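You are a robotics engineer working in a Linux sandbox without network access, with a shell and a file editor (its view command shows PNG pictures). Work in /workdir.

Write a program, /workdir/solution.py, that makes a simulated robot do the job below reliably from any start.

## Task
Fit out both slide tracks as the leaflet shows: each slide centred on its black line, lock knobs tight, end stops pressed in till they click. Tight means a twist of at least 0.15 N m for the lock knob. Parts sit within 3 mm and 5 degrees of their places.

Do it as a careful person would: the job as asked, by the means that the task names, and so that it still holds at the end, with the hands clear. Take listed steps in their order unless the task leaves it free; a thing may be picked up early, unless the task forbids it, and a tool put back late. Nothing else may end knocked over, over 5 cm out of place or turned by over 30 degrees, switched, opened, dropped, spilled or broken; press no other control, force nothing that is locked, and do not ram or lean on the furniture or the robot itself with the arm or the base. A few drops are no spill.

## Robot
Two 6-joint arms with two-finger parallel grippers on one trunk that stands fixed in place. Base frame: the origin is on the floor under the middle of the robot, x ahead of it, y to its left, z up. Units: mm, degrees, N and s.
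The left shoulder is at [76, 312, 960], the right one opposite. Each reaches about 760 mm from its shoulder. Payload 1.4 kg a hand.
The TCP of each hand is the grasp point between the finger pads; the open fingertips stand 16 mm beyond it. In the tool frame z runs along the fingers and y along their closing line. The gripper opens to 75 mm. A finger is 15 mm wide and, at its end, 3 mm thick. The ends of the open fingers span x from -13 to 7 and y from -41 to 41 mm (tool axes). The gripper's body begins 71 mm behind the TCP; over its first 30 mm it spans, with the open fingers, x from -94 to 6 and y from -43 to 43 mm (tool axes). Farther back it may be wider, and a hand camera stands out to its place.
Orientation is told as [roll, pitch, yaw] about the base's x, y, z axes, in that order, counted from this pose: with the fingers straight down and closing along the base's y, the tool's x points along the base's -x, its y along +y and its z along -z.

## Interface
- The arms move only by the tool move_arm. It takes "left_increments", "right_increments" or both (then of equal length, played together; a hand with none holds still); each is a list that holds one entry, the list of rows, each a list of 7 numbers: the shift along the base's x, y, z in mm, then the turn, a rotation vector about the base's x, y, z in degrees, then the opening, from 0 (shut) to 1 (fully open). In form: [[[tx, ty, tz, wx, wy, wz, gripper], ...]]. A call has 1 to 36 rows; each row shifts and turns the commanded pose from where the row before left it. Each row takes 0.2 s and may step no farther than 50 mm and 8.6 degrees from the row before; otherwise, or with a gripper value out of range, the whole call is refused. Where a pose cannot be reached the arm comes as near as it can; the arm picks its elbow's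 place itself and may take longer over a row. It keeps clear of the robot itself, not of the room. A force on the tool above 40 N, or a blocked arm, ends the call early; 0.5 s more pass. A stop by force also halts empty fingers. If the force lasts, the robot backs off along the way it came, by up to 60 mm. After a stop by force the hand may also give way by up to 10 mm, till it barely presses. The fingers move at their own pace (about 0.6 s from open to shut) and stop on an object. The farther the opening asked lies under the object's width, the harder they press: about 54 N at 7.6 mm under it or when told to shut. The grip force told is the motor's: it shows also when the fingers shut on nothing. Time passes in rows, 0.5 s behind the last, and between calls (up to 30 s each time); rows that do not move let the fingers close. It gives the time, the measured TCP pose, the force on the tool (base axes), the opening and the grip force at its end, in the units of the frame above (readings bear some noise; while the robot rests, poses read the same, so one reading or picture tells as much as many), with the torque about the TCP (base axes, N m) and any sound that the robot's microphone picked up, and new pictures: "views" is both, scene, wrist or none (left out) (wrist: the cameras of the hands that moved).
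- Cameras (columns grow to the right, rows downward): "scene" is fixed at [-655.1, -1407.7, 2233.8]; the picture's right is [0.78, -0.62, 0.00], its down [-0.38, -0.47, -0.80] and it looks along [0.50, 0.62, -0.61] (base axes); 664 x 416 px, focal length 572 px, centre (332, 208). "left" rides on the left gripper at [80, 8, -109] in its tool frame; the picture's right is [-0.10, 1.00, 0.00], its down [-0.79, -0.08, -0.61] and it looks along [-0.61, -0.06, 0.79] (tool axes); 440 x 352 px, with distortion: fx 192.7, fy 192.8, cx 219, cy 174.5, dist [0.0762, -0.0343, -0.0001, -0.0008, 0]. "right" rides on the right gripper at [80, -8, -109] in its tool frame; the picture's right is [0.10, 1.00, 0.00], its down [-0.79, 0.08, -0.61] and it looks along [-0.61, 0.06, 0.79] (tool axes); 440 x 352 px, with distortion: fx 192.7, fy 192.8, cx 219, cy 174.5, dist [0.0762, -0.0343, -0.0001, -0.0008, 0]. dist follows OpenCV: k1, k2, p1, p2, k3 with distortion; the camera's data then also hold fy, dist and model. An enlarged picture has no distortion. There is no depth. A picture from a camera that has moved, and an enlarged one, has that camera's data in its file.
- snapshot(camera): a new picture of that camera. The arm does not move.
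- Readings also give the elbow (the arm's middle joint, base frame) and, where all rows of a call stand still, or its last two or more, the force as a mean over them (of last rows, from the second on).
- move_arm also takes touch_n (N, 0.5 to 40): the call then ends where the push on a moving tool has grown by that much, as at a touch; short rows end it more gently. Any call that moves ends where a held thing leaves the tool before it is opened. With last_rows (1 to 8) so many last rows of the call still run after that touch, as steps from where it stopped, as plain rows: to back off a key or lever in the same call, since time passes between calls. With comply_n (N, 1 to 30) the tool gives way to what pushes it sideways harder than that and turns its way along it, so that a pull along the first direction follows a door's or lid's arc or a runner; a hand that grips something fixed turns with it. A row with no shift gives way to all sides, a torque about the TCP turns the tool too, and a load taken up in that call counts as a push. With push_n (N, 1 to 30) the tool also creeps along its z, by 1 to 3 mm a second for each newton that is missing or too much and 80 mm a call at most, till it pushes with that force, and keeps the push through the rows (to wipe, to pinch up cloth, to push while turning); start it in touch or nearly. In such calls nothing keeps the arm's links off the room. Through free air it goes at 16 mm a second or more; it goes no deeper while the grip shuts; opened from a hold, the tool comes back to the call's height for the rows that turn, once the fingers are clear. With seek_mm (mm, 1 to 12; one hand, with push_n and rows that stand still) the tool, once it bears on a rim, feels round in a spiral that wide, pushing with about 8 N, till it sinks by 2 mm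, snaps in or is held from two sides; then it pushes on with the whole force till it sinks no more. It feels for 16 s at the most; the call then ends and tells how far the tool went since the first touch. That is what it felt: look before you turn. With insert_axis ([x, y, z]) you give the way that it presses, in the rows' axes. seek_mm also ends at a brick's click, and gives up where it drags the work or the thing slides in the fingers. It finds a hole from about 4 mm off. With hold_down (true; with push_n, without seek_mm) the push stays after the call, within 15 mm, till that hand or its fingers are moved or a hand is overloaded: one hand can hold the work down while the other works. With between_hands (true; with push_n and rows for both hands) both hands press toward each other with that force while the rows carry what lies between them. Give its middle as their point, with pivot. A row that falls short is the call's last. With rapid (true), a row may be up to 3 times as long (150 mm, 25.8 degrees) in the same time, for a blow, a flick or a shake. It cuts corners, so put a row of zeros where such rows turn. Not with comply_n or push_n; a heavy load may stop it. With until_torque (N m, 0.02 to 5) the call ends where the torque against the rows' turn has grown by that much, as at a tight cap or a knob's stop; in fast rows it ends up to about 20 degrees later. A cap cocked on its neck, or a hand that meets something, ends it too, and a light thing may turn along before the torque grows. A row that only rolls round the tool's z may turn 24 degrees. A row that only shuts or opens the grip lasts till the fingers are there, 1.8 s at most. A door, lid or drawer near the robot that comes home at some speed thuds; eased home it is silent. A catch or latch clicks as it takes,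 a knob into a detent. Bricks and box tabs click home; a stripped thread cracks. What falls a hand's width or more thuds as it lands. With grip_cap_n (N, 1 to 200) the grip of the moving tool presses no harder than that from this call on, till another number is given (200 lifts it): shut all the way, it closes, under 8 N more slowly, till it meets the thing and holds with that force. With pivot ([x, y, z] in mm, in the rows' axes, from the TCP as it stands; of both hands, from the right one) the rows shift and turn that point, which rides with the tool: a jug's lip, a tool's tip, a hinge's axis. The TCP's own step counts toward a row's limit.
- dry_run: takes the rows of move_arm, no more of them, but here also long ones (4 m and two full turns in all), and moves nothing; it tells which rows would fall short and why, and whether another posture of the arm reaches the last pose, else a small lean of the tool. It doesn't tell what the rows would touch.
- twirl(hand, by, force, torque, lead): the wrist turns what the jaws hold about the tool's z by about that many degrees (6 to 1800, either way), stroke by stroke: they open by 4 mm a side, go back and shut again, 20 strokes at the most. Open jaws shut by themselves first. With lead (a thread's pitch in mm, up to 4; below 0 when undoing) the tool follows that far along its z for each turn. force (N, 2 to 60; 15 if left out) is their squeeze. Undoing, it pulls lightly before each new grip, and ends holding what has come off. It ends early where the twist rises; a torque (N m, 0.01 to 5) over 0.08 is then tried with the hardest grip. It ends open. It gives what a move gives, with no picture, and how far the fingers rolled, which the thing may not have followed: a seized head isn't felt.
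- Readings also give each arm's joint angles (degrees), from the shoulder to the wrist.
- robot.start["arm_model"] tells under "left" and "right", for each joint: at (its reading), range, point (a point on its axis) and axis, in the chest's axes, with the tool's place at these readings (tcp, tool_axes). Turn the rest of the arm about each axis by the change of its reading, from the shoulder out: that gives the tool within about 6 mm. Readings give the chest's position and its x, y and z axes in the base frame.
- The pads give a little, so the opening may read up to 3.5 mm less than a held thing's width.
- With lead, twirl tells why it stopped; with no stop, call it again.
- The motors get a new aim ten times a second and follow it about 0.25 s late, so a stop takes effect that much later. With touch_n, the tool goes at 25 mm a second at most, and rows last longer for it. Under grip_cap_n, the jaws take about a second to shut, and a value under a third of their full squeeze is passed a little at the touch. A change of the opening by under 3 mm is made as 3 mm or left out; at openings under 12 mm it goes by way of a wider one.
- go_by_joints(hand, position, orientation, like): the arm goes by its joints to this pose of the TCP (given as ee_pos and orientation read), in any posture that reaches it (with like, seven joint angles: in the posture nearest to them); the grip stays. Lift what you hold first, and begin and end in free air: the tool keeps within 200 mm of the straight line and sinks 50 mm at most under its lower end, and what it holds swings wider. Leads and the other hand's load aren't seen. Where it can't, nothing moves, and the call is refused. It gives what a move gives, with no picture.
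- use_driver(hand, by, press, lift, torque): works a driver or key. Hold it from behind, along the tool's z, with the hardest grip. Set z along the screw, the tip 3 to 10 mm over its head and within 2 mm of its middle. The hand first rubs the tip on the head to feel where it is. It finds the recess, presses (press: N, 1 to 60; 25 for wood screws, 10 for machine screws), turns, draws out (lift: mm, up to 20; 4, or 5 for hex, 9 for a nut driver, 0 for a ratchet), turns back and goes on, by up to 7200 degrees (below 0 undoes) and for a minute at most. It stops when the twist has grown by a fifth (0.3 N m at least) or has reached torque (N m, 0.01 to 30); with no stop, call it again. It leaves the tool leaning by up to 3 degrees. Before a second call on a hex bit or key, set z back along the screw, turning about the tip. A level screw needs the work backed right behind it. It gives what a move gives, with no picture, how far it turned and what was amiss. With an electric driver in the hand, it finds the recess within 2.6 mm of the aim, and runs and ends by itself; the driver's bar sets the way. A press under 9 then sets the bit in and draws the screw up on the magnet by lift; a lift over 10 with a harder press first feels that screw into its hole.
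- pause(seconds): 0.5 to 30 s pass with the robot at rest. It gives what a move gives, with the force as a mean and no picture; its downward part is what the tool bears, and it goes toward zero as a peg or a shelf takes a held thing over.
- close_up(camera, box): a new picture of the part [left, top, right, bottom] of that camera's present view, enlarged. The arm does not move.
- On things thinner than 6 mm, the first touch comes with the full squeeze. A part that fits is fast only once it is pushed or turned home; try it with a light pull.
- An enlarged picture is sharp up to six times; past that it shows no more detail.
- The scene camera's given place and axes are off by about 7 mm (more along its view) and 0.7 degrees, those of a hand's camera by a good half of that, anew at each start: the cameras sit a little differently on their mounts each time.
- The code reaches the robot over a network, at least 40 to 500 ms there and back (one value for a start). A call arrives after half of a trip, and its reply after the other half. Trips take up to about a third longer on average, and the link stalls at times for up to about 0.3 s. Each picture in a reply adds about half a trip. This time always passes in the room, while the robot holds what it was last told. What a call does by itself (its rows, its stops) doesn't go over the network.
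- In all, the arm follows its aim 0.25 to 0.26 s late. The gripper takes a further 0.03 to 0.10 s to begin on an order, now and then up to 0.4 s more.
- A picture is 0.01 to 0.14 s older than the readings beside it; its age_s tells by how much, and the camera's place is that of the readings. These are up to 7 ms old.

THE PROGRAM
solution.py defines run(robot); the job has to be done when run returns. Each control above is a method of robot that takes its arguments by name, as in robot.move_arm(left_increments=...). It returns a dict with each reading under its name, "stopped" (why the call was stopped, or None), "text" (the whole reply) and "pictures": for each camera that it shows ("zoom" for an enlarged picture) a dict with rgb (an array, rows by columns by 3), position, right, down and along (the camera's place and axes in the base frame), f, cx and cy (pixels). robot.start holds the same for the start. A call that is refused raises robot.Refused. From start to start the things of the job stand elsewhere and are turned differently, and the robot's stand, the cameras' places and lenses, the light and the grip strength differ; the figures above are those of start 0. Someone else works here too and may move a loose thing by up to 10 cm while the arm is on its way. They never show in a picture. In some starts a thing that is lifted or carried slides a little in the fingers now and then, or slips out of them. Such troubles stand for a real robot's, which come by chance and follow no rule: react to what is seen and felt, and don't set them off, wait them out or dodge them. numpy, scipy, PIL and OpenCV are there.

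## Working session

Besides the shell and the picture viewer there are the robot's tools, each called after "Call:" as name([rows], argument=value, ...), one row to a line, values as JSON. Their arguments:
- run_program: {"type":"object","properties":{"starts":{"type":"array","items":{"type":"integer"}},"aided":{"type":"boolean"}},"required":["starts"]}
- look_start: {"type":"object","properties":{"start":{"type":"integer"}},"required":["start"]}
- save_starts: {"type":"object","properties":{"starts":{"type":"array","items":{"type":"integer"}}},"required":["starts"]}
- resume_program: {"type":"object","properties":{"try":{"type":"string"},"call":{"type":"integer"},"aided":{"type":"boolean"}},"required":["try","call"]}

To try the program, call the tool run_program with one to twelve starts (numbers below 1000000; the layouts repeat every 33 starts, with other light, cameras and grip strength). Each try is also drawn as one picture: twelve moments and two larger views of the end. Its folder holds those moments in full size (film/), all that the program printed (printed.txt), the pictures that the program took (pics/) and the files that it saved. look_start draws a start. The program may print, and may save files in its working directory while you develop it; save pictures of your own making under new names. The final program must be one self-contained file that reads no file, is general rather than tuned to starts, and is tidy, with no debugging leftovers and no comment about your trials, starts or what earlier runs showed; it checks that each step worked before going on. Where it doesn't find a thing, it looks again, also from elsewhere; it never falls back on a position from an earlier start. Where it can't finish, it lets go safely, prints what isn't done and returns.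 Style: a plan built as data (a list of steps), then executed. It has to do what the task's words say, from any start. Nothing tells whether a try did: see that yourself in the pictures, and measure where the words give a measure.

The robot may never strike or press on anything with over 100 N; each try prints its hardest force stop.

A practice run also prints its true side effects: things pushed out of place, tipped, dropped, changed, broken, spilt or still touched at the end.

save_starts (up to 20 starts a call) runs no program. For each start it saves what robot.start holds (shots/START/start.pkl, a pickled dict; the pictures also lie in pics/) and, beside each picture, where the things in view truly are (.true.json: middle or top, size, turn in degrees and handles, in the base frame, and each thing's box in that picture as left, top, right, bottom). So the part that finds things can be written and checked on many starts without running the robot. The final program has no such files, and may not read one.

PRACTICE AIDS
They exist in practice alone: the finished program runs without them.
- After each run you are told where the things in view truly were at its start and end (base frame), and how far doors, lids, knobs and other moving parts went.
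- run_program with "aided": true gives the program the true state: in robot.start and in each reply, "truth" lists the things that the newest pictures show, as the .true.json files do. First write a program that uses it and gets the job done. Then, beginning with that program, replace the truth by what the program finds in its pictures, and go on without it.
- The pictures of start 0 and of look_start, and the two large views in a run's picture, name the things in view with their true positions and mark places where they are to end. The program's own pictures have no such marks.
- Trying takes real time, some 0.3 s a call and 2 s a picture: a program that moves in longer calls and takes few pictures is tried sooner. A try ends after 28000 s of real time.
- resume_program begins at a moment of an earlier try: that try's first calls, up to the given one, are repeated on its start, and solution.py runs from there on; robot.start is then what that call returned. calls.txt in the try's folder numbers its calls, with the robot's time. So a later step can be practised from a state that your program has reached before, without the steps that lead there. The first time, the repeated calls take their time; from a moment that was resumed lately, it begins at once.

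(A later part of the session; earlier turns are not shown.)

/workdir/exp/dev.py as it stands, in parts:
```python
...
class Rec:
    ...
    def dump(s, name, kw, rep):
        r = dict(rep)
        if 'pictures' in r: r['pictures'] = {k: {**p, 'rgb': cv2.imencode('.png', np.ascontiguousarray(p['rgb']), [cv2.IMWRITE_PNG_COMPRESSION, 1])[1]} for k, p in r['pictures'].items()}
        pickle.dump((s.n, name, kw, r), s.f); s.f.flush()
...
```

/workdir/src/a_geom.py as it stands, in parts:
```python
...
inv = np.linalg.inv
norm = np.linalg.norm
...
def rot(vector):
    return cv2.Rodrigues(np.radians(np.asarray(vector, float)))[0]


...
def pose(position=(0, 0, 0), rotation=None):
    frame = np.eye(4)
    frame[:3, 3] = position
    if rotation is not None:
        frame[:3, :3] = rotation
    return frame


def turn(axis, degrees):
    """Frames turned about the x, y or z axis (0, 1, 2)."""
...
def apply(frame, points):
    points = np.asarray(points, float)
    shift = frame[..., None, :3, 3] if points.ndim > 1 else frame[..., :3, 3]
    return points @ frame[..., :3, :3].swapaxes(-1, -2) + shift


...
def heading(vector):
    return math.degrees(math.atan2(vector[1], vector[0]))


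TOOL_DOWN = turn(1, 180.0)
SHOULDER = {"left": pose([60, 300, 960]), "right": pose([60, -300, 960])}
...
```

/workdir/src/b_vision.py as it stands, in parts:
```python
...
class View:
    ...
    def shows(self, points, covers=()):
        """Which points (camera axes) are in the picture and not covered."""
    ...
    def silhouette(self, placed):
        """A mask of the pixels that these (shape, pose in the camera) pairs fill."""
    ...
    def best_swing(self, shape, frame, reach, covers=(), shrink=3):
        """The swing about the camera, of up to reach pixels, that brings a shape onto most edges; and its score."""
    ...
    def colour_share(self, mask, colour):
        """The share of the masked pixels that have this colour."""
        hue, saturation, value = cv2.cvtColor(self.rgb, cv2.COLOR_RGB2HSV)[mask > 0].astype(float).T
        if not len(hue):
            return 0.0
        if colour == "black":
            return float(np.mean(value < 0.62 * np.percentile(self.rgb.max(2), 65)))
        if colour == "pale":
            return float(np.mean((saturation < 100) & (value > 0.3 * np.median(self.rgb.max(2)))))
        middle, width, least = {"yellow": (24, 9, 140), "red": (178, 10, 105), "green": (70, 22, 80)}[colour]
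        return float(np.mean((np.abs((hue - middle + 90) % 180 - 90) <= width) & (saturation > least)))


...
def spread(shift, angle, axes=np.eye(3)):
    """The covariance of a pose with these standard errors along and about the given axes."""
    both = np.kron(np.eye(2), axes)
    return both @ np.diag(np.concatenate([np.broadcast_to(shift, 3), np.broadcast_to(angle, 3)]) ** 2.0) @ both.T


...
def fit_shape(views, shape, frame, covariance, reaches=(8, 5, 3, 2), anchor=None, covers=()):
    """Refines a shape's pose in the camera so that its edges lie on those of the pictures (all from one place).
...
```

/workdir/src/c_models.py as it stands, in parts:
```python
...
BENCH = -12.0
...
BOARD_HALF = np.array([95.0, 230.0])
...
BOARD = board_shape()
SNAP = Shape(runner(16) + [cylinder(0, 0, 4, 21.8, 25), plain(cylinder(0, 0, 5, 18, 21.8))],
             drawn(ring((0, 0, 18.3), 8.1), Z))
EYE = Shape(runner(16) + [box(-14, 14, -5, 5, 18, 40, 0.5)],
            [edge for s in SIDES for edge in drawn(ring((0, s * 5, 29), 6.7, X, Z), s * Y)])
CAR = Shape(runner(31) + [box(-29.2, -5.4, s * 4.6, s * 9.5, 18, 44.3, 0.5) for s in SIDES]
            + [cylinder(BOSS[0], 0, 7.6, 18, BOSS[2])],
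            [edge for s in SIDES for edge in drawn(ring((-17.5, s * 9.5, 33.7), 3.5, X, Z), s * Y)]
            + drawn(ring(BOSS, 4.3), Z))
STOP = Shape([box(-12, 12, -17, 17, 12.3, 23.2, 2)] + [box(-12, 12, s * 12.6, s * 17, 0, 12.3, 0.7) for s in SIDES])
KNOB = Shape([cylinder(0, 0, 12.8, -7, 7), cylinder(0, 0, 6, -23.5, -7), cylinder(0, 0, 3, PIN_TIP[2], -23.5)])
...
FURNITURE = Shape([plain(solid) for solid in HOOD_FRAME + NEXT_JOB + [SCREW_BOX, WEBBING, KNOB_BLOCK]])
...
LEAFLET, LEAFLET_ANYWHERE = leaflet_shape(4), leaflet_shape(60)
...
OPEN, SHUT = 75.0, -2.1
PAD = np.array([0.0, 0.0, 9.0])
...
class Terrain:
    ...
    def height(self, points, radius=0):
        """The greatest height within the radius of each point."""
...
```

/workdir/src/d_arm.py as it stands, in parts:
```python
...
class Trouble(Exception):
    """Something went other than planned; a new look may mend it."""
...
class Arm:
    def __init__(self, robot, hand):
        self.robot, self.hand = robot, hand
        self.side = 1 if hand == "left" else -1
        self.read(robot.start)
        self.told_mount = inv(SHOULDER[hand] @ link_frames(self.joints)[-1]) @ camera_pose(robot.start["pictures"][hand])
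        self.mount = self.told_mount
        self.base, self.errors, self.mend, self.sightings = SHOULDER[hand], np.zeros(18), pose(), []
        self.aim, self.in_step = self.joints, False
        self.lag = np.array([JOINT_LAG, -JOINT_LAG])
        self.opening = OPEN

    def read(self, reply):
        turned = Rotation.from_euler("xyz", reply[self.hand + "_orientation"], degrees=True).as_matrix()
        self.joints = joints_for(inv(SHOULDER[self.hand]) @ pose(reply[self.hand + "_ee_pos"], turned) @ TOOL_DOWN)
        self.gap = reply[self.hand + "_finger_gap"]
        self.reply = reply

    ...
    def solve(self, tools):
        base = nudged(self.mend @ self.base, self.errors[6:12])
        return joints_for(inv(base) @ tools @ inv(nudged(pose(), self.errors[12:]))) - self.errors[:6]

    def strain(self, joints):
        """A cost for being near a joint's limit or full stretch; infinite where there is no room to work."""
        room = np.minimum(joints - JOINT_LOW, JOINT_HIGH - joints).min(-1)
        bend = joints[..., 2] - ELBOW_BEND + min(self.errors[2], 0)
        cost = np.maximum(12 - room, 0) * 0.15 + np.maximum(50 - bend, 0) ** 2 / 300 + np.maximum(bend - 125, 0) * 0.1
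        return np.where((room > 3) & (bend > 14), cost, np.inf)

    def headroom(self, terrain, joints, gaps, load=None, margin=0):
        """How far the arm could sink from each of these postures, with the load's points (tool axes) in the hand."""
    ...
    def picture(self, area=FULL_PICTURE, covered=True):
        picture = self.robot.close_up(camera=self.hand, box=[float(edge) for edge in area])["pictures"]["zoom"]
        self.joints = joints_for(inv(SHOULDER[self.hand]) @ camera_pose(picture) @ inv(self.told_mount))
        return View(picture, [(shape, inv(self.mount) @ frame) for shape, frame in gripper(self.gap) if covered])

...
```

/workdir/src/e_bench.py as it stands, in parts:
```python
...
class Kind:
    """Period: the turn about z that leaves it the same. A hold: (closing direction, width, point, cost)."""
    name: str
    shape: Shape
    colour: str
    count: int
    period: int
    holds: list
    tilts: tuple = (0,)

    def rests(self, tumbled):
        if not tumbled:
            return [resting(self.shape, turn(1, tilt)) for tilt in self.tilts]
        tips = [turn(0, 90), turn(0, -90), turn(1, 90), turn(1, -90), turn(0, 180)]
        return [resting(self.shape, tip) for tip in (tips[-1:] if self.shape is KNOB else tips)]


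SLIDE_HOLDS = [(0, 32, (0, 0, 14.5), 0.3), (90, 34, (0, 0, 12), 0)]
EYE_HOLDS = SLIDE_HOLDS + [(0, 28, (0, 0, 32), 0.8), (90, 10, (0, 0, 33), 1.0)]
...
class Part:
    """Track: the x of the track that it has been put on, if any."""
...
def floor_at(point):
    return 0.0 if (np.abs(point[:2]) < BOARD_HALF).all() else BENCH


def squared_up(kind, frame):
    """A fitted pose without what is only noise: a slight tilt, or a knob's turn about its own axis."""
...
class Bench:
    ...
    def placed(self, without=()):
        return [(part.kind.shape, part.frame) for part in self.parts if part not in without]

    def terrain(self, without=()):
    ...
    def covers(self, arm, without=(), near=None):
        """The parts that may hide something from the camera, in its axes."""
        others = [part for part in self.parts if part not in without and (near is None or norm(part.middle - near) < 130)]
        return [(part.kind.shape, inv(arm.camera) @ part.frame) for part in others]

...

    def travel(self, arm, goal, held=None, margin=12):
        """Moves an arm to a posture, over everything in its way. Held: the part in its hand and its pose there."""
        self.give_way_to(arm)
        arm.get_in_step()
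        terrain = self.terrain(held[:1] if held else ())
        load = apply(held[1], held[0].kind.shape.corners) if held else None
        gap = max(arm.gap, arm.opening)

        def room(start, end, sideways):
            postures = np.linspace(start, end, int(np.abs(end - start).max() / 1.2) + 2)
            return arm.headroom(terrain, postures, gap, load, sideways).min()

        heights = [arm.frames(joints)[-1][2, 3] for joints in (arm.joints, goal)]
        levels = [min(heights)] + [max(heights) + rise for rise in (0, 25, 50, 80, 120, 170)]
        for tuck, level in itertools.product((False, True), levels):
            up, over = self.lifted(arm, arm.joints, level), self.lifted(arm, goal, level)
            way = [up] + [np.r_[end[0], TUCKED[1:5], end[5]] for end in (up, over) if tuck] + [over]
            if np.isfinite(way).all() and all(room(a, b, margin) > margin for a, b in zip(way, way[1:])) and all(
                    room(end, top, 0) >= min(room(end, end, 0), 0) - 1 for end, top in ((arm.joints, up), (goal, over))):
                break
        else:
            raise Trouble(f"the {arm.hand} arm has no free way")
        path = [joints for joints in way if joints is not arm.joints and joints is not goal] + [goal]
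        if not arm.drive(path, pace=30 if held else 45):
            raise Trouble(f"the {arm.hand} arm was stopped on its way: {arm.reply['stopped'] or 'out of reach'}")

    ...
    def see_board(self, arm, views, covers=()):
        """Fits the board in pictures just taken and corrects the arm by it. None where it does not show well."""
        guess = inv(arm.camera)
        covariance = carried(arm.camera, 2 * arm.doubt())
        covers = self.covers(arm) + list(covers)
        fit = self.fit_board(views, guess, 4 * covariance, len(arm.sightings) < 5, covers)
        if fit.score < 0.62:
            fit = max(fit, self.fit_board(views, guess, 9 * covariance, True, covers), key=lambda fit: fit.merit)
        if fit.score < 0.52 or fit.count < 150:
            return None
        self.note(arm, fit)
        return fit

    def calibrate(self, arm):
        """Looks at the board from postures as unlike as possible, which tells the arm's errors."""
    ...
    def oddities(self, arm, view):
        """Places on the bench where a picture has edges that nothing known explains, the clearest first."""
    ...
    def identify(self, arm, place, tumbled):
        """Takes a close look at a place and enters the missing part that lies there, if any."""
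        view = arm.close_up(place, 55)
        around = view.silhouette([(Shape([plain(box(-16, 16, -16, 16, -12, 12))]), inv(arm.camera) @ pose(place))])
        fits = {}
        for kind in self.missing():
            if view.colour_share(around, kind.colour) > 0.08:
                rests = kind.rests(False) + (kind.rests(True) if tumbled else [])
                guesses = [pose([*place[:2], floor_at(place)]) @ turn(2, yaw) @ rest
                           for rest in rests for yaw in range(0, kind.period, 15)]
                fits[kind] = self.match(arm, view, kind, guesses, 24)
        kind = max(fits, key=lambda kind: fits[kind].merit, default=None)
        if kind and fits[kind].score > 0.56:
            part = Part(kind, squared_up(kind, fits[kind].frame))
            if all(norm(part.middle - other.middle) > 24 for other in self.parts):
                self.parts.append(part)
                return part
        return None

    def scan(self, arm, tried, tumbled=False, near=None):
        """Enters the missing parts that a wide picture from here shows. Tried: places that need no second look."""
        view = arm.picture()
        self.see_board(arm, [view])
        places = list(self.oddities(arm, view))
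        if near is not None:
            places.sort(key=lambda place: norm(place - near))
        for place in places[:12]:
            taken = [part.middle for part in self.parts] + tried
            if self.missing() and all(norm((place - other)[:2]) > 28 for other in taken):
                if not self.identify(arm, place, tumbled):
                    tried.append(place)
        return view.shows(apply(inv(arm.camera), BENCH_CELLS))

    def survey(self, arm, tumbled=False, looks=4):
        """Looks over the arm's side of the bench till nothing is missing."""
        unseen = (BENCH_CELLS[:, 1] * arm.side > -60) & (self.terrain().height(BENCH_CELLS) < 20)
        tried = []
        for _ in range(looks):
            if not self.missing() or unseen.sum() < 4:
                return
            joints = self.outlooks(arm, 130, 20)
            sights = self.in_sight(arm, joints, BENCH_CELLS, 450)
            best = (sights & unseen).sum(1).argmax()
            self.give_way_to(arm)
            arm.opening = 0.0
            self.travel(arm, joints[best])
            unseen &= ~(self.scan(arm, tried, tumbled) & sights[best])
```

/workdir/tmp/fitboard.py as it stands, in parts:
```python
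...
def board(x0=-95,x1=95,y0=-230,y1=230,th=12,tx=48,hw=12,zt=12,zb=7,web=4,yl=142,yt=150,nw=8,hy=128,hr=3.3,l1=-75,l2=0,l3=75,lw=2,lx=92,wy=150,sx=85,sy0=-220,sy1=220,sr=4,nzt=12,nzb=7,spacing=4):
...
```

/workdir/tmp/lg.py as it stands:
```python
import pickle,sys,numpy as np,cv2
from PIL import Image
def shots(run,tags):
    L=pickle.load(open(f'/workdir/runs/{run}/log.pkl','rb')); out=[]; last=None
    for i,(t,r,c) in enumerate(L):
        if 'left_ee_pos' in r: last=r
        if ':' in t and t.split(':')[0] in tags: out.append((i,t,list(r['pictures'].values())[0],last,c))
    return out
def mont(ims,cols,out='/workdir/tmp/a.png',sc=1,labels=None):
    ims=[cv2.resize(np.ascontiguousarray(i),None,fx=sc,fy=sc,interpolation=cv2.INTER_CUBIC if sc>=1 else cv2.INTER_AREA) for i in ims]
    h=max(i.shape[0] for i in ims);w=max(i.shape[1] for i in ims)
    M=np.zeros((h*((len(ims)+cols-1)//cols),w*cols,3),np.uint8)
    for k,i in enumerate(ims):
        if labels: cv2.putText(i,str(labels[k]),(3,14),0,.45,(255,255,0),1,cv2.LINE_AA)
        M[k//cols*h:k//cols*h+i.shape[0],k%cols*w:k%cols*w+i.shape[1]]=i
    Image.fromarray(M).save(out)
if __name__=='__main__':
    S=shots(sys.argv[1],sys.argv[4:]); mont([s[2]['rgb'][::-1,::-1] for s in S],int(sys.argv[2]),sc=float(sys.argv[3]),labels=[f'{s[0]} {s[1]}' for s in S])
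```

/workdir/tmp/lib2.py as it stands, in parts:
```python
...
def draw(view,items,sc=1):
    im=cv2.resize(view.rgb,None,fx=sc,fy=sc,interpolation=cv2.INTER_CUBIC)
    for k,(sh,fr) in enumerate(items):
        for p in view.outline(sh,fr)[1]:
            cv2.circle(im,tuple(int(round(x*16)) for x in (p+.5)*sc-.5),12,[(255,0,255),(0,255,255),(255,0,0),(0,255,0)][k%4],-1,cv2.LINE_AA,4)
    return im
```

```bash
cd /workdir && cat tmp/lib2.py && cat > tmp/replay.py <<'E'
import pickle, cv2, numpy as np
def load(run):
    out=[]
    with open(f'/workdir/runs/{run}/calls.pkl','rb') as f:
        while True:
            try: out.append(pickle.load(f))
            except Exception: break
    return out
def decode(rep):
    r=dict(rep)
    if 'pictures' in r: r['pictures']={k:{**p,'rgb':cv2.imdecode(p['rgb'],cv2.IMREAD_UNCHANGED)} for k,p in r['pictures'].items()}
    return r
class End(Exception): pass
class Fake:
    class Refused(Exception): pass
    def __init__(s,run,upto=10**9):
        s.calls=load(run); s.start=decode(s.calls[0][3]); s.i=0; s.upto=upto
    def __getattr__(s,name):
        def call(**kw):
            s.i+=1
            if s.i>=len(s.calls) or s.i>s.upto: raise End()
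            n,nm,k,r=s.calls[s.i]
            assert nm==name,(s.i,nm,name)
            return decode(r)
        return call
def pics(run,ns,out,cols=3,scale=1):
    c=load(run); ims=[]
    for n in ns:
        r=decode(c[n][3])
        for k,p in r.get('pictures',{}).items():
            im=p['rgb'][...,::-1].copy(); cv2.putText(im,str(n),(5,20),0,0.7,(0,0,255),2); ims.append(im)
    h=max(i.shape[0] for i in ims); w=max(i.shape[1] for i in ims)
    M=np.zeros((h*((len(ims)+cols-1)//cols),w*cols,3),np.uint8)
    for j,i in enumerate(ims): M[j//cols*h:j//cols*h+i.shape[0],j%cols*w:j%cols*w+i.shape[1]]=i
    cv2.imwrite(out,cv2.resize(M,None,fx=scale,fy=scale,interpolation=cv2.INTER_AREA))
if __name__=='__main__':
    import sys
    pics(sys.argv[1],[int(a) for a in sys.argv[4:]],'/workdir/tmp/p.png',int(sys.argv[2]),float(sys.argv[3]))
E
python tmp/replay.py 008_start1 3 1 76 80 34 90 91 97
```

```text
import pickle,sys,time,glob,os
for _f in sorted(glob.glob('/workdir/src/[a-z]_*.py')): exec(compile(open(_f).read(),_f,'exec'))
sys.path.insert(0,'/workdir/tmp')
from lg import shots,mont
np.set_printoptions(precision=2,suppress=True,linewidth=200)
def campose(p):
    u,_,v=np.linalg.svd(np.array([p['right'],p['down'],p['along']]).T); return pose(p['position'],u@v)
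def draw(view,items,sc=1):
    im=cv2.resize(view.rgb,None,fx=sc,fy=sc,interpolation=cv2.INTER_CUBIC)
    for k,(sh,fr) in enumerate(items):
        for p in view.outline(sh,fr)[1]:
            cv2.circle(im,tuple(int(round(x*16)) for x in (p+.5)*sc-.5),12,[(255,0,255),(0,255,255),(255,0,0),(0,255,0)][k%4],-1,cv2.LINE_AA,4)
    return im
```

View /workdir/tmp/p.png

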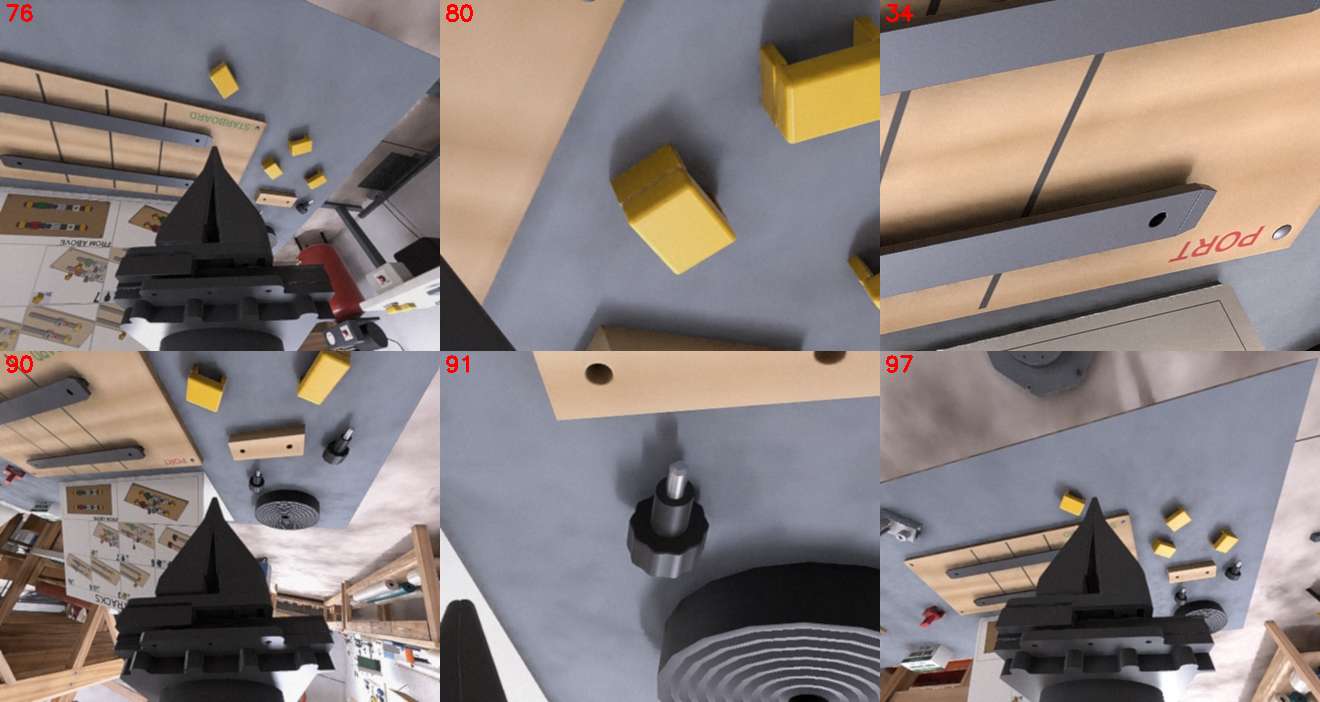

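```bash
cd /workdir && cat > tmp/r1.py <<'E'
exec(open('/workdir/tmp/lib2.py').read())
from replay import *
import time
rb=Fake('008_start1',upto=80)
b=Bench(rb)
keep=[]
om=Bench.match
def m(self,*a,**k):
    t=time.time(); r=om(self,*a,**k); keep.append((rb.i,a,k,time.time()-t)); return r
Bench.match=m
t0=time.time()
try:
    for arm in b.arms:
        b.calibrate(arm); b.survey(arm)
except End: pass
print('cpu',time.time()-t0,[(k[0],round(k[3],2)) for k in keep])
pickle.dump(1,open('/dev/null','wb'))
i,(arm,view,kind,guesses,reach),k,_=keep[-1]
camera=arm.camera; shape=kind.shape
near=apply(guesses[0],shape.middle); print(i,near)
covers=b.covers(arm,(),near)+[(thing, inv(camera) @ frame) for thing, frame in [(FURNITURE, pose()), (BOARD, pose()), b.leaflet]]
ims=[]
for g in guesses:
    ray=apply(g,shape.middle)-camera[:3,3]
    sw,sc=view.best_swing(shape,inv(camera)@g,reach*view.f/norm(ray),covers)
    swung = (camera @ sw @ inv(camera))[:3, :3] @ ray
    level = swung * ray[2] / swung[2]
    start=pose(level-ray)@g
    fit=fit_shape([view],shape,inv(camera)@start,spread((8,8,2),(.5,.5,12),start[:3,:3].T),covers=covers)
    mask = view.silhouette([(shape, fit.frame)]) & ~view.silhouette(view.covers)
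    print(round(sc,2),start[:3,3],heading(start[:3,0]),fit.score,fit.count,view.colour_share(mask,'yellow'))
    ims.append(draw(view,[(shape,inv(camera)@start),(shape,fit.frame)]))
cv2.imwrite('tmp/p.png',np.vstack([np.hstack(ims[i:i+4]) for i in (0,4,8)])[...,::-1])
E
python tmp/r1.py
```

```text
cpu 62.09251594543457 [(25, 0.44), (25, 0.6), (25, 0.34), (25, 0.46), (26, 0.47), (26, 0.65), (26, 0.33), (26, 0.43), (27, 0.48), (27, 0.67), (27, 0.43), (28, 0.45), (28, 0.68), (29, 0.51), (29, 0.46), (30, 0.45), (30, 0.42), (31, 0.49), (31, 0.47), (32, 0.49), (32, 0.47), (33, 0.44), (33, 0.44), (34, 0.45), (34, 0.42), (35, 0.51), (35, 0.43), (36, 0.57), (36, 0.41), (39, 0.54), (39, 0.51), (40, 0.52), (40, 0.46), (41, 0.45), (41, 0.44), (44, 0.33), (44, 0.27), (44, 0.39), (45, 0.52), (45, 0.6), (46, 0.59), (47, 0.64), (77, 0.4), (77, 0.47), (78, 0.64), (79, 0.46), (80, 0.45)]
80 [-28.  268.   -0.4]
0.52 [ -2.04 275.98 -12.  ] 0.0 0.16943580103252978 183 0.12092833876221498
0.56 [  0.59 284.27 -12.  ] 14.999999999999998 0.15777402900747084 185 0.10797444879456007
0.79 [ -8.81 283.13 -12.  ] 29.999999999999996 0.16957903443062605 188 0.16496205872649292
1.35 [ -5.93 282.23 -12.  ] 45.0 0.31760704368925463 180 0.11431259555451018
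1.46 [ -3.25 282.38 -12.  ] 59.99999999999999 0.3922380308876377 189 0.12548044313814152
0.73 [-11.29 281.89 -12.  ] 75.0 0.1878148405257955 184 0.18882900538951494
0.51 [-44.   234.94 -12.  ] 90.0 0.2611299052542425 132 0.001325820351342393
0.45 [  1.83 277.81 -12.  ] 105.00000000000001 0.08970909255504543 180 0.17969237164830595
1.03 [ -6.13 276.32 -12.  ] 119.99999999999999 0.47619047619047616 189 0.4081270123237482
2.0 [ -9.63 280.41 -12.  ] 135.0 0.5989010989010989 182 0.42565279143450235
2.35 [-12.54 281.25 -12.  ] 150.0 0.7513812154696132 181 0.4329095303141746
0.93 [-15.55 283.19 -12.  ] 165.0 0.4476645865376875 179 0.4271471596219753
```

```bash
cd /workdir && python - <<'E'
import pickle,numpy as np
T=pickle.load(open('tmp/truth.pkl','rb'))
for s,t in T.items():
    ks=[x for x in t if x['name']=='lock knob']
    print(s,[(x['centre'][:2],(x['yaw']-90+180)%360-180,x['tilt']) for x in ks], len([x for x in t if x['name'] in('lock knob','end stop','snap slide','hinge car','eye slide')]), [x['centre'][:2]+[x['yaw']] for x in t if 'leaflet' in x['name']])
E
python - <<'E'
exec(open('/workdir/tmp/lib2.py').read())
from replay import *
c=load('008_start1')
for n,pts in ((80,[(240,225),(195,180),(400,90),(60,150)]),(77,[(220,176)]),(79,[(220,176)]),(44,[(220,176)]),(34,[(200,120),(200,330)])):
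    im=decode(c[n][3])['pictures']['zoom']['rgb']; h=cv2.cvtColor(cv2.blur(im,(5,5)),cv2.COLOR_RGB2HSV)
    print(n,[h[v,u] for u,v in pts])
E
```

```text
0 [([695.0, 384.0], -72.0, 90), ([672.0, 268.0], -84.0, 90)] 12 []
1 [([637.0, 364.0], -16.0, 90), ([693.0, 260.0], -15.0, 90)] 12 [[779.0, -39.0, -89.0]]
2 [([522.0, 538.0], -25.0, 90), ([647.0, 374.0], 98.0, 90)] 12 []
3 [([658.0, 296.0], -100.0, 90), ([519.0, 142.0], 27.0, 90)] 12 [[724.0, -85.0, -89.0]]
4 [([466.0, 205.0], 123.0, 90), ([619.0, 100.0], 169.0, 69)] 12 [[747.0, -100.0, -90.0]]
5 [([567.0, 198.0], -133.0, 90), ([490.0, 131.0], -35.0, 90)] 12 [[672.0, -147.0, -92.0]]
6 [([624.0, 377.0], -105.0, 90), ([582.0, 269.0], 26.0, 90)] 12 [[739.0, 43.0, -92.0]]
7 [([660.0, 529.0], 18.0, 90), ([681.0, 332.0], -113.0, 90)] 12 []
8 [([578.0, 300.0], -58.0, 90), ([731.0, 146.0], -47.0, 90)] 12 [[735.0, -136.0, -91.0]]
9 [([537.0, 515.0], 48.0, 90), ([467.0, 378.0], 4.0, 90)] 12 [[747.0, 100.0, -90.0]]
10 [([463.0, 514.0], 124.0, 90), ([545.0, 409.0], 96.0, 90)] 12 []
11 [([420.0, 281.0], -18.0, 90), ([663.0, 247.0], -97.0, 90)] 12 []
12 [([607.0, 370.0], -77.0, 90), ([500.0, 242.0], -94.0, 90)] 12 [[684.0, -11.0, -94.0]]
13 [([466.0, 367.0], 118.0, 90), ([566.0, 309.0], -6.0, 90)] 12 [[682.0, 28.0, -87.0]]
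14 [([578.0, 466.0], -139.0, 90), ([599.0, 391.0], 42.0, 90)] 12 []
15 [([591.0, 399.0], 11.0, 90), ([523.0, 254.0], 75.0, 90)] 12 [[699.0, 22.0, -90.0]]
16 [([553.0, 268.0], 151.0, 71), ([543.0, 147.0], -139.0, 90)] 12 []
17 [([504.0, 420.0], -93.0, 90), ([602.0, 268.0], 55.0, 90)] 12 []
18 [([477.0, 316.0], 123.0, 90), ([640.0, 196.0], -67.0, 90)] 12 [[729.0, -80.0, -92.0]]
19 [([515.0, 202.0], -48.0, 90), ([663.0, 29.0], -25.0, 90)] 12 [[631.0, -243.0, -95.0]]
80 [array([ 22, 127, 228], dtype=uint8), array([ 20, 207, 100], dtype=uint8), array([ 22, 166, 223], dtype=uint8), array([ 14,  83, 187], dtype=uint8)]
77 [array([ 0, 25, 41], dtype=uint8)]
79 [array([135,  11,  45], dtype=uint8)]
44 [array([118,  21, 160], dtype=uint8)]
34 [array([ 14,  86, 219], dtype=uint8), array([ 11,  29, 143], dtype=uint8)]
```

```bash
cd /workdir && python - <<'E'
import re
def sub(f,a,b,cnt=1):
    s=open(f).read(); assert s.count(a)>=1,(f,a); open(f,'w').write(s.replace(a,b) if cnt==0 else s.replace(a,b,cnt))
sub('src/b_vision.py','"yellow": (24, 9, 140)','"yellow": (25, 8, 105)')
e='src/e_bench.py'
sub(e,'''    """Period: the turn about z that leaves it the same. A hold: (closing direction, width, point, cost)."""''',
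'''    """Period: the turn about z that leaves it the same.

    A hold is (closing direction, width, point, greatest lean, cost); each gives grips at many leans, either way round.
    """''')
sub(e,'''    tilts: tuple = (0,)

''','''    tilts: tuple = (0,)

    def __post_init__(self):
        grips = [(pose(point) @ turn(2, closing - 90) @ turn(1, lean) @ turn(2, flip) @ TOOL_DOWN @ pose(-PAD), width, cost)
                 for closing, width, point, limit, cost in self.holds for flip in (0, 180)
                 for lean in np.arange(-180, 180, 7.5) if abs(lean) <= limit]
        self.grips, self.widths, self.costs = (np.array(column) for column in zip(*grips))

''')
a=open(e).read(); i=a.index('SLIDE_HOLDS ='); j=a.index('KINDS = ')
a=a[:i]+'''SLIDE_HOLDS = [(0, 32, (0, 0, 14.5), 180, 0.3), (90, 34, (0, 0, 12), 180, 0)]
EYE_HOLDS = SLIDE_HOLDS + [(0, 28, (0, 0, 32), 60, 0.8), (90, 10, (0, 0, 33), 60, 1.0)]
END_STOP = Kind("end stop", STOP, "yellow", 4, 180,
                [(0, 24, (0, 0, 22), 60, 0.3), (0, 24, (0, 0, 16), 180, 0), (90, 34, (0, 0, 15), 180, 0)])
SNAP_SLIDE = Kind("snap slide", SNAP, "pale", 2, 180, SLIDE_HOLDS)
HINGE_CAR = Kind("hinge car", CAR, "pale", 2, 360, [(0, 62, (0, 0, 14.5), 180, 0.6), (90, 34, (-3, 0, 12), 180, 0)])
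RED_EYE = Kind("red eye slide", EYE, "red", 1, 180, EYE_HOLDS)
GREEN_EYE = Kind("green eye slide", EYE, "green", 1, 180, EYE_HOLDS)
LOCK_KNOB = Kind("lock knob", KNOB, "black", 2, 15, [(90, 25.6, (0, 0, 0), 135, 0)], tilts=(90, 72))
'''+a[j:]
open(e,'w').write(a)
sub(e,'''for yaw in range(0, kind.period, 15)]''','''for yaw in range(0, 180 if kind.period == 180 else 360, 15)]''')
sub(e,'''        return [(part.kind.shape, part.frame) for part in self.parts if part not in without]
''','''        """The parts that lie on the bench."""
        without = [*without, *(arm.load for arm in self.arms)]
        return [(part.kind.shape, part.frame) for part in self.parts if part not in without]
''')
sub(e,'''        others = [part for part in self.parts if part not in without and (near is None or norm(part.middle - near) < 130)]
''','''        if arm.load:
            arm.load.frame = arm.tool @ arm.held
        others = [part for part in self.parts if part not in without and (near is None or norm(part.middle - near) < 130)]
''')
sub(e,'''    def travel(self, arm, goal, held=None, margin=12):
        """Moves an arm to a posture, over everything in its way. Held: the part in its hand and its pose there."""''',
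'''    def travel(self, arm, goal, margin=12):
        """Moves an arm to a posture, over everything in its way."""''')
sub(e,'''        terrain = self.terrain(held[:1] if held else ())
        load = apply(held[1], held[0].kind.shape.corners) if held else None
''','''        terrain = self.terrain()
        load = apply(arm.held, arm.load.kind.shape.corners) if arm.load else None
''')
sub(e,'pace=30 if held else 45','pace=30 if arm.load else 45')
sub(e,'''        if kind and fits[kind].score > 0.56:
            part = Part(kind, squared_up(kind, fits[kind].frame))
            if all(norm(part.middle - other.middle) > 24 for other in self.parts):''',
'''        if kind and fits[kind].score > 0.56 and fits[kind].count > 80:
            part = Part(kind, squared_up(kind, fits[kind].frame))
            if all(norm(part.middle - other.middle) > 24 for other in self.parts):''')
sub(e,'''    def scan(self, arm, tried, tumbled=False, near=None):
        """Enters the missing parts that a wide picture from here shows. Tried: places that need no second look."""
        view = arm.picture()
        self.see_board(arm, [view])
        places = list(self.oddities(arm, view))
''','''    def scan(self, arm, tumbled=False, near=None):
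        """Enters the missing parts that a wide picture from here shows; tumbled ones may also lie on the board."""
        view = arm.picture()
        self.see_board(arm, [view])
        places, tried = [place for place in self.oddities(arm, view) if tumbled or floor_at(place * 1.1) == BENCH], []
''')
sub(e,'''        tried = []
        for _ in range(looks):''','''        for _ in range(looks):''')
sub(e,'self.scan(arm, tried, tumbled)','self.scan(arm, tumbled)')
sub('src/d_arm.py','''        self.opening = OPEN

''','''        self.opening, self.load, self.held = OPEN, None, None

''')
E
cat > src/f_plan.py <<'E'


# ---------------------------------------------------------------- choosing the hand, the grip and the stages

HOVER, JAW_ROOM, STAGE_COST = 45.0, 14.0, 3.5


@dataclass
class Carry:
    """One pick and place. The grip is the tool in the part's axes; a skewed pick turns the part as the jaws shut."""
    arm: Arm
    grip: np.ndarray
    width: float
    skew: float
    target: np.ndarray
    final: bool


def swivelled(kind, frame, degrees):
    """The pose turned about the vertical through the place where the part is held."""
    centre = apply(frame, kind.holds[0][2])
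    return pose(centre) @ turn(2, degrees) @ pose(-centre) @ frame


def jaw_opening(kind, width, skew=0.0):
    length = 14.0 if kind is LOCK_KNOB else np.where(width > 33, np.ptp(kind.shape.corners[:, 0]), 34.0)
    return np.minimum(width + JAW_ROOM + 0.8 * length * math.sin(math.radians(abs(skew))), OPEN)


def effort(arm, terrain, frames, grips, gaps):
    """For each pose of a part and each grip, the cost of working there from above; infinite where it cannot be done."""
    costs = np.full((len(frames), len(grips)), np.inf)
    downward = -frames[:, 2, :3] @ grips[:, :3, 2].T
    i, k = np.nonzero(downward > 0.45)
    tools = frames[i] @ grips[k]
    joints = arm.solve(tools)
    cost = arm.strain(joints) + arm.strain(arm.solve(pose(Z * HOVER) @ tools)) / 3 + 2 * (1 - downward[i, k])
    i, k, joints, cost = (array[np.isfinite(cost)] for array in (i, k, joints, cost))
    if len(cost):
        close, wide = (arm.headroom(terrain, joints, np.broadcast_to(gaps, len(grips))[k], margin=margin) for margin in (2, 7))
        costs[i, k] = np.where(close < -1, np.inf, cost + 0.2 * np.maximum(1.5 - close, 0) + 0.8 * (wide < close - 3))
    return costs


def stages(terrain, kind, tumbled, count):
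    """Poses in which a part can be put down for a while, at free places spread over the bench."""
    spots = np.array([(x, y, floor_at((x, y))) for x in range(-200, 300, 20) for y in range(-470, 430, 20)])
    radius = int(norm((kind.shape.corners - kind.shape.middle)[:, :2], axis=1).max()) + 14
    on_edge = (np.abs(spots[:, :2]) > BOARD_HALF - radius + 8).any(1) & (spots[:, 2] == 0)
    before_track = (spots[:, 2] == 0) & (spots[:, 1] < 0)
    spots = spots[(terrain.height(spots, radius) <= spots[:, 2]) & ~on_edge & ~before_track]
    chosen = [norm(spots - (-150, 0, 0), axis=1).argmin()]
    while len(chosen) < count:
        distances = norm(spots[:, None] - spots[chosen], axis=2).min(1)
        chosen.append((distances / (1 + norm(spots - (-120, 0, 0), axis=1) / 250)).argmax())
    rests = kind.rests(False)[:1] + (kind.rests(True)[:4] if tumbled and kind is not LOCK_KNOB else [])
    return np.array([pose(spot) @ turn(2, yaw) @ rest
                     for spot in spots[chosen] for rest in rests for yaw in range(0, 360, 30 if tumbled else 20)])


def plan_carry(bench, part, goals, shunned=()):
    """The first carry of the cheapest way to one of the goals. Shunned: (arm, tool) picks that have failed."""
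    kind, terrain = part.kind, bench.terrain([part])

    def table(frames, skew=0.0):
        gaps = jaw_opening(kind, kind.widths, skew)
        return np.hstack([effort(arm, terrain, frames, kind.grips, gaps) + kind.costs / 2 for arm in bench.arms])

    upright = abs(part.frame[2, 2]) > 0.9
    skews = np.arange(-180, 180, 15) if kind is LOCK_KNOB and upright else np.array([0, -12, 12, -24, 24])
    here = np.vstack([table(swivelled(kind, part.frame, skew)[None], skew) for skew in skews])
    if len(skews) == 5:
        here += np.abs(skews)[:, None] / 5
    here += np.repeat([0.0 if arm is bench.busy else 0.5 for arm in bench.arms], len(kind.grips))
    for arm, tool in shunned:
        alike = norm((part.frame @ kind.grips - tool)[:, :3, :3], axis=(1, 2)) < 0.4
        here += 3 * np.concatenate([alike & (other is arm) for other in bench.arms])
    if not np.isfinite(here).any():
        raise Trouble(f"the {kind.name} is out of reach")
    targets, onward = goals, table(goals)
    if (here.min(0) + onward.min(0)).min() > STAGE_COST + 1:
        tumbled = kind is not LOCK_KNOB and part.frame[2, 2] < 0.9
        frames = stages(terrain, kind, tumbled, 14 if tumbled else 26)
        staged, direct = table(frames), onward
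        for _ in range(4):
            rest_of_way = (staged + onward.min(0)).min(1, keepdims=True)
            onward = np.vstack([direct, staged + STAGE_COST + rest_of_way])
        targets = np.concatenate([goals, frames])
    totals = here.min(0) + onward + norm(targets[:, :3, 3] - part.middle, axis=1)[:, None] / 2000
    target, choice = np.unravel_index(totals.argmin(), totals.shape)
    if not np.isfinite(totals[target, choice]):
        raise Trouble(f"no grip takes the {kind.name} to its place")
    arm, index = divmod(choice, len(kind.grips))
    return Carry(bench.arms[arm], kind.grips[index], kind.widths[index], skews[here[:, choice].argmin()],
                 targets[target], target < len(goals))
E
cat > tmp/off.py <<'E'
exec(open('/workdir/tmp/lib2.py').read())
TR=pickle.load(open('/workdir/tmp/truth.pkl','rb'))
BC={0:(560,0),1:(560,-50),2:(510,100),3:(510,-100),4:(510,-100),8:(510,-100),16:(510,-100),5:(460,-150),6:(510,0),11:(510,0),7:(510,100),9:(510,100),10:(510,100),12:(460,-50),14:(460,100),15:(460,0),17:(460,0),19:(410,-200),13:(460,50),18:(510,-100)}
class R0: start=pickle.load(open('/workdir/shots/0/start.pkl','rb'))
def offbench(s,bc=None):
    b=Bench(R0); c=np.array([*(bc or BC[s]),752.]); b.deck=pose(-c); c0=np.array([*BC[s],752.])
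    for a in b.arms: a.base=b.deck@SHOULDER[a.hand]
    eyes=[RED_EYE,GREEN_EYE]
    b.leaflet=(LEAFLET,pose([226,0,BENCH]))
    for x in TR[s]:
        n=x['name']; p=np.array(x['centre'])-c0
        if 'leaflet' in n: b.leaflet=(LEAFLET,pose([p[0],p[1],BENCH],rot(Z*(x['yaw']+90))))
        k={'end stop':END_STOP,'snap slide':SNAP_SLIDE,'hinge car':HINGE_CAR,'lock knob':LOCK_KNOB}.get(n)
        if n=='eye slide': k=eyes.pop()
        if k is None: continue
        if k is LOCK_KNOB: f=pose([p[0],p[1],BENCH])@turn(2,x['yaw']-90)@k.rests(False)[0 if x['tilt']>80 else 1]
        else: f=pose([p[0],p[1],BENCH])@turn(2,x['yaw'])
        b.parts.append(Part(k,f))
    return b
def lean(t): return round(math.degrees(math.acos(-t[2,2])))
E
cat > tmp/t1.py <<'E'
exec(open('/workdir/tmp/off.py').read())
def yaws(kind,f): return np.array([f@turn(2,a) for a in range(0,360,kind.period)])
seq=[(END_STOP,48,128),(END_STOP,-48,128),(SNAP_SLIDE,48,75),(SNAP_SLIDE,-48,75),(HINGE_CAR,48,0),(HINGE_CAR,-48,0),(RED_EYE,48,-75),(GREEN_EYE,-48,-75),(LOCK_KNOB,48,0),(LOCK_KNOB,-48,0),(END_STOP,48,-128),(END_STOP,-48,-128)]
for s in [int(a) for a in sys.argv[1:]] or range(20):
    b=offbench(s); out=[]; t0=time.time()
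    for kind,x,y in seq:
        part=min((p for p in b.parts if p.kind is kind and p.track is None),key=lambda p:norm(p.middle-(x,y,0)))
        fin=pose([x,y,0])@turn(2,-90)
        if kind is LOCK_KNOB: fin=g=pose([x,-18.6,31.5+35-6])
        elif kind is END_STOP: g=fin
        else: g=pose([x,-166-kind.shape.corners[:,0].max(),0])@turn(2,-90)
        o=kind.name.split()[-1 if kind in(END_STOP,LOCK_KNOB,HINGE_CAR) else 0]+':'
        try:
            for _ in range(6):
                c=plan_carry(b,part,yaws(kind,g)); b.busy=c.arm
                o+=f"{c.arm.hand[0]}{lean(part.frame@c.grip)}>{lean(c.target@c.grip)}"+(f's{c.skew}' if c.skew else '')+','
                part.frame=c.target
                if c.final: break
        except Trouble as e: o+='!!'+str(e)[-12:].upper()
        part.frame=fin; part.track=x; out.append(o.rstrip(','))
    print(s,round(time.time()-t0),' '.join(out),flush=True)
E
python tmp/t1.py
```

```text
0 20 stop:!!TO ITS PLACE stop:l0>0 snap:r30>30 snap:r0>0 car:r30>30 car:r30>30 red:r60>60,r30>30 green:r38>38 knob:!!OUT OF REACH knob:!!OUT OF REACH stop:!!TO ITS PLACE stop:l0>0,r0>0
1 17 stop:!!TO ITS PLACE stop:l23>23 snap:r23>23 snap:r0>0 car:r0>0,r30>30 car:r0>0 red:r30>30 green:r15>15 knob:l45>45,l30>60 knob:l38>38,l37>53 stop:l0>0,r23>23 stop:l15>15,r0>0
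2 8 stop:l8>8 stop:l0>0 snap:r23>23 snap:r0>0 car:r23>23 car:r15>15 red:r45>45 green:r30>30 knob:!!OUT OF REACH knob:l23>23,l45>45 stop:l0>0,r37>37 stop:l23>23
3 3 stop:l30>30 stop:l15>15 snap:r0>0 snap:r15>15 car:r8>8 car:r23>23 red:r23>23 green:r0>0 knob:!!OUT OF REACH knob:l45>45s-24 stop:r45>45 stop:r38>38
4 15 stop:l45>45 stop:l15>15 snap:r0>0 snap:r8>8 car:r8>8 car:r45>45 red:r53>53s-24,r0>0 green:r30>30 knob:!!OUT OF REACH knob:l38>52 stop:l0>0,r8>8 stop:l0>0,r0>0
5 7 stop:l38>38 stop:l8>8 snap:r15>15 snap:r8>8 car:r0>0 car:r0>0 red:r30>30 green:r15>15 knob:!!OUT OF REACH knob:!!OUT OF REACH stop:l0>0,r0>0 stop:r23>23
6 10 stop:l23>23 stop:l0>0 snap:r23>23 snap:r38>38 car:r8>8 car:r0>0 red:r23>23 green:r45>45 knob:!!OUT OF REACH knob:!!OUT OF REACH stop:l0>0,r23>23 stop:l0>0,r0>0
7 13 stop:l8>8 stop:l0>0 snap:r23>23 snap:r0>0 car:r23>23 car:r15>15 red:r60>60s24 green:r23>23 knob:!!OUT OF REACH knob:l45>45,l37>53 stop:l0>0,r37>37 stop:l23>23
8 12 stop:l45>45 stop:l15>15 snap:r0>0 snap:r0>0 car:r8>8 car:r8>8 red:!!OUT OF REACH green:r0>0 knob:!!OUT OF REACH knob:!!OUT OF REACH stop:l0>0,r8>8 stop:l0>0,r0>0
9 9 stop:l45>45 stop:l0>0 snap:r23>23 snap:r0>0 car:r38>38 car:r23>23 red:r23>23 green:r8>8 knob:l0>0,l37>53 knob:l23>23,l45>45 stop:l0>0,r37>37 stop:l23>23
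10 11 stop:l38>38,l8>8 stop:l0>0 snap:r53>53 snap:r0>0 car:r38>38 car:r15>15 red:r30>30 green:r53>53 knob:!!OUT OF REACH knob:l45>45 stop:l0>0,r37>37 stop:l23>23
11 12 stop:l23>23 stop:l0>0 snap:r8>8 snap:r0>0 car:r8>8 car:r0>0 red:r23>23 green:r45>45 knob:!!OUT OF REACH knob:l0>0,l45>45 stop:l0>0,r23>23 stop:l0>0,r0>0
12 15 stop:l15>15 stop:l0>0 snap:r0>0 snap:r23>23 car:r23>23 car:r30>30 red:r0>0 green:r0>0 knob:l30>60s-24 knob:l30>30s12,l45>45 stop:l0>0,r0>0 stop:l15>15,r0>0
13 9 stop:l0>0 stop:l0>0 snap:r0>0 snap:r38>38 car:r8>8 car:r0>0 red:r23>23 green:r0>0 knob:l23>23,l37>53 knob:l45>45 stop:l0>0,r15>15 stop:l15>15
14 8 stop:l0>0 stop:l0>0 snap:r15>15 snap:r0>0 car:r23>23 car:r38>38,r0>0 red:r15>15 green:r0>0 knob:l30>30,l37>53 knob:l23>23s-24,l45>45 stop:l23>23 stop:l15>15
15 10 stop:l0>0 stop:l0>0 snap:r0>0 snap:r15>15 car:r8>8 car:r8>8 red:r45>45 green:r8>8 knob:l0>0,l37>53 knob:l30>30,l45>45 stop:l0>0,r0>0 stop:l23>23
16 5 stop:l38>38,l30>30 stop:l15>15 snap:r0>0 snap:r23>23 car:r8>8 car:r0>0 red:r38>38 green:r0>0 knob:!!OUT OF REACH knob:l20>52 stop:r30>30 stop:r53>53
17 13 stop:l8>8 stop:l0>0 snap:r0>0 snap:r8>8 car:r0>0 car:r15>15 red:r23>23 green:r30>30 knob:l23>23,l30>60 knob:l45>45 stop:l0>0,r0>0 stop:l8>8,r0>0
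18 12 stop:l37>37 stop:l15>15 snap:r0>0 snap:r0>0 car:r8>8 car:r30>30 red:r0>0 green:r38>38 knob:l45>45,l30>60 knob:l37>53 stop:l0>0,r8>8 stop:l0>0,r0>0
19 8 stop:r23>23 stop:r15>15 snap:r0>0 snap:r30>30s12 car:r30>30,r0>0 car:r15>15 red:r0>0 green:r0>0 knob:!!OUT OF REACH knob:l8>8,l30>60 stop:r8>8 stop:r15>15
```

```bash
cd /workdir && cat > tmp/ed.py <<'E'
def sub(f,a,b,cnt=1):
    f='/workdir/src/'+[n for n in __import__('os').listdir('/workdir/src') if n.startswith(f)][0] if len(f)==1 else f
    s=open(f).read(); assert s.count(a)>=1,(f,a); assert cnt==0 or s.count(a)==1,('many',f,a); open(f,'w').write(s.replace(a,b))
def between(f,a,b,new):
    f='/workdir/src/'+[n for n in __import__('os').listdir('/workdir/src') if n.startswith(f)][0] if len(f)==1 else f
    s=open(f).read(); i=s.index(a); j=s.index(b,i) if b else len(s); open(f,'w').write(s[:i]+new+s[j:])
E
python - <<'E'
exec(open('/workdir/tmp/ed.py').read())
sub('e','A hold is (closing direction, width','A hold is (closing axis, width')
sub('e','''        grips = [(pose(point) @ turn(2, closing - 90) @ turn(1, lean) @ turn(2, flip) @ TOOL_DOWN @ pose(-PAD), width, cost)
''','''        across = {"x": turn(2, -90), "y": pose(), "z": turn(0, 90)}
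        grips = [(pose(point) @ across[closing] @ turn(1, lean) @ turn(2, flip) @ TOOL_DOWN @ pose(-PAD), width, cost)
''')
between('e','SLIDE_HOLDS =','KINDS = ','''SLIDE_HOLDS = [("x", 32, (0, 0, 14.5), 180, 0.3), ("y", 34, (0, 0, 12), 180, 0)]
EYE_HOLDS = SLIDE_HOLDS + [("x", 28, (0, 0, 32), 60, 0.8), ("y", 10, (0, 0, 33), 60, 1.0)]
STOP_HOLDS = [("x", 24, (0, 0, 16), 180, 0), ("x", 24, (0, 0, 21.5), 15, 0.3), ("x", 24, (0, 0, 23.5), 60, 0.8),
              ("y", 34, (0, 0, 15), 180, 0)]
END_STOP = Kind("end stop", STOP, "yellow", 4, 180, STOP_HOLDS)
SNAP_SLIDE = Kind("snap slide", SNAP, "pale", 2, 180, SLIDE_HOLDS)
HINGE_CAR = Kind("hinge car", CAR, "pale", 2, 360, [("x", 62, (0, 0, 14.5), 180, 0.6), ("y", 34, (-3, 0, 12), 180, 0)])
RED_EYE = Kind("red eye slide", EYE, "red", 1, 180, EYE_HOLDS)
GREEN_EYE = Kind("green eye slide", EYE, "green", 1, 180, EYE_HOLDS)
LOCK_KNOB = Kind("lock knob", KNOB, "black", 2, 15, [("y", 25.6, (0, 0, 0), 135, 0), ("z", 42, (0, 0, -14), 180, 1.5)],
                 tilts=(90, 72))
''')
between('f','def swivelled','def effort','''def swivelled(frame, grips, degrees):
    """The grips turned about the vertical through their pads, on a part with this pose."""
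    pads = np.tile(np.eye(4), (len(grips), 1, 1))
    pads[:, :3, 3] = apply(frame @ grips, PAD)
    return inv(frame) @ pads @ turn(2, degrees) @ inv(pads) @ frame @ grips


def jaw_opening(width, skew=0.0):
    return np.minimum(width + JAW_ROOM + abs(skew) / 3, OPEN)


''')
between('f','    def table(frames, skew','    here += np.repeat','''    def table(frames, skew=0.0):
        grips = swivelled(frames[0], kind.grips, skew) if skew else kind.grips
        gaps = jaw_opening(kind.widths, 0 if round_top else skew)
        return np.hstack([effort(arm, terrain, frames, grips, gaps) + kind.costs / 2 for arm in bench.arms])

    round_top = kind is LOCK_KNOB and abs(part.frame[2, 2]) > 0.9
    skews = np.arange(-180, 180, 15) if round_top else np.array([0, -12, 12, -24, 24])
    here = np.vstack([table(part.frame[None], skew) + (0 if round_top else abs(skew) / 5) for skew in skews])
''')
E
python tmp/t1.py | sed -E 's/ (snap|car|green):[^ !]*//g'
```

```text
0 16 stop:l30>30 stop:l0>0 red:r60>60,r30>30 knob:l38>38,r37>53 knob:l45>45,l38>52 stop:l0>0,r30>30 stop:l53>53
1 17 stop:l38>38 stop:l23>23 red:r30>30 knob:l45>45,l30>60 knob:l38>38,l37>53 stop:l0>0,r30>30 stop:l15>15,r0>0
2 7 stop:l8>8 stop:l0>0 red:r45>45 knob:l45>45,l37>53 knob:l23>23,l45>45 stop:l45>45 stop:l23>23
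3 5 stop:l30>30 stop:l15>15 red:r23>23 knob:!!OUT OF REACH knob:l38>38,l37>53 stop:r45>45 stop:r38>38
4 19 stop:l30>30 stop:l15>15 red:r53>53s-24,r0>0 knob:!!OUT OF REACH knob:l38>52 stop:l0>0,r8>8 stop:l0>0,r0>0
5 5 stop:l38>38 stop:l8>8 red:r30>30 knob:l0>0,r45>45 knob:!!OUT OF REACH stop:r38>38 stop:r30>30
6 15 stop:l23>23 stop:l0>0 red:r23>23 knob:l30>30,l37>53 knob:l30>30,l38>52 stop:l0>0,r23>23 stop:l0>0,r0>0
7 15 stop:l8>8 stop:l0>0 red:r60>60s24 knob:!!OUT OF REACH knob:l45>45,l37>53 stop:l0>0,r37>37 stop:l23>23
8 12 stop:l30>30 stop:l15>15 red:!!OUT OF REACH knob:!!OUT OF REACH knob:!!OUT OF REACH stop:l0>0,r8>8 stop:l0>0,r0>0
9 7 stop:l45>45 stop:l0>0 red:r23>23 knob:l0>0,l37>53 knob:l23>23,l45>45 stop:l45>45 stop:l23>23
10 5 stop:l38>38 stop:l0>0 red:r30>30 knob:l23>23,l37>53 knob:l45>45 stop:l45>45 stop:l23>23
11 14 stop:l38>38 stop:l0>0 red:r23>23 knob:!!OUT OF REACH knob:l0>0,l45>45 stop:l0>0,r23>23 stop:l0>0,r0>0
12 13 stop:l15>15 stop:l0>0 red:r0>0 knob:l30>60s-24 knob:l23>23,l45>45 stop:l0>0,r0>0 stop:r45>45
13 5 stop:l0>0 stop:l0>0 red:r23>23 knob:l23>23,l37>53 knob:l45>45 stop:l38>38 stop:l15>15
14 11 stop:l0>0 stop:l0>0 red:r15>15 knob:l30>30,l37>53 knob:l30>60s-24 stop:l30>30 stop:l15>15
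15 13 stop:l0>0 stop:l0>0 red:r45>45 knob:l0>0,l37>53 knob:l30>30,l45>45 stop:l0>0,r0>0 stop:l38>38
16 2 stop:l38>38 stop:l15>15 red:r38>38 knob:!!OUT OF REACH knob:l20>52 stop:r30>30 stop:r53>53
17 11 stop:l8>8 stop:l0>0 red:r23>23 knob:l30>30,l37>53 knob:l45>45 stop:l0>0,r0>0 stop:r45>45
18 10 stop:l37>37 stop:l15>15 red:r0>0 knob:l38>38,r53>37 knob:l37>53 stop:l0>0,r8>8 stop:r53>53
19 9 stop:r23>23 stop:r15>15 red:r0>0 knob:!!OUT OF REACH knob:l8>8,l30>60 stop:r8>8 stop:r15>15
```

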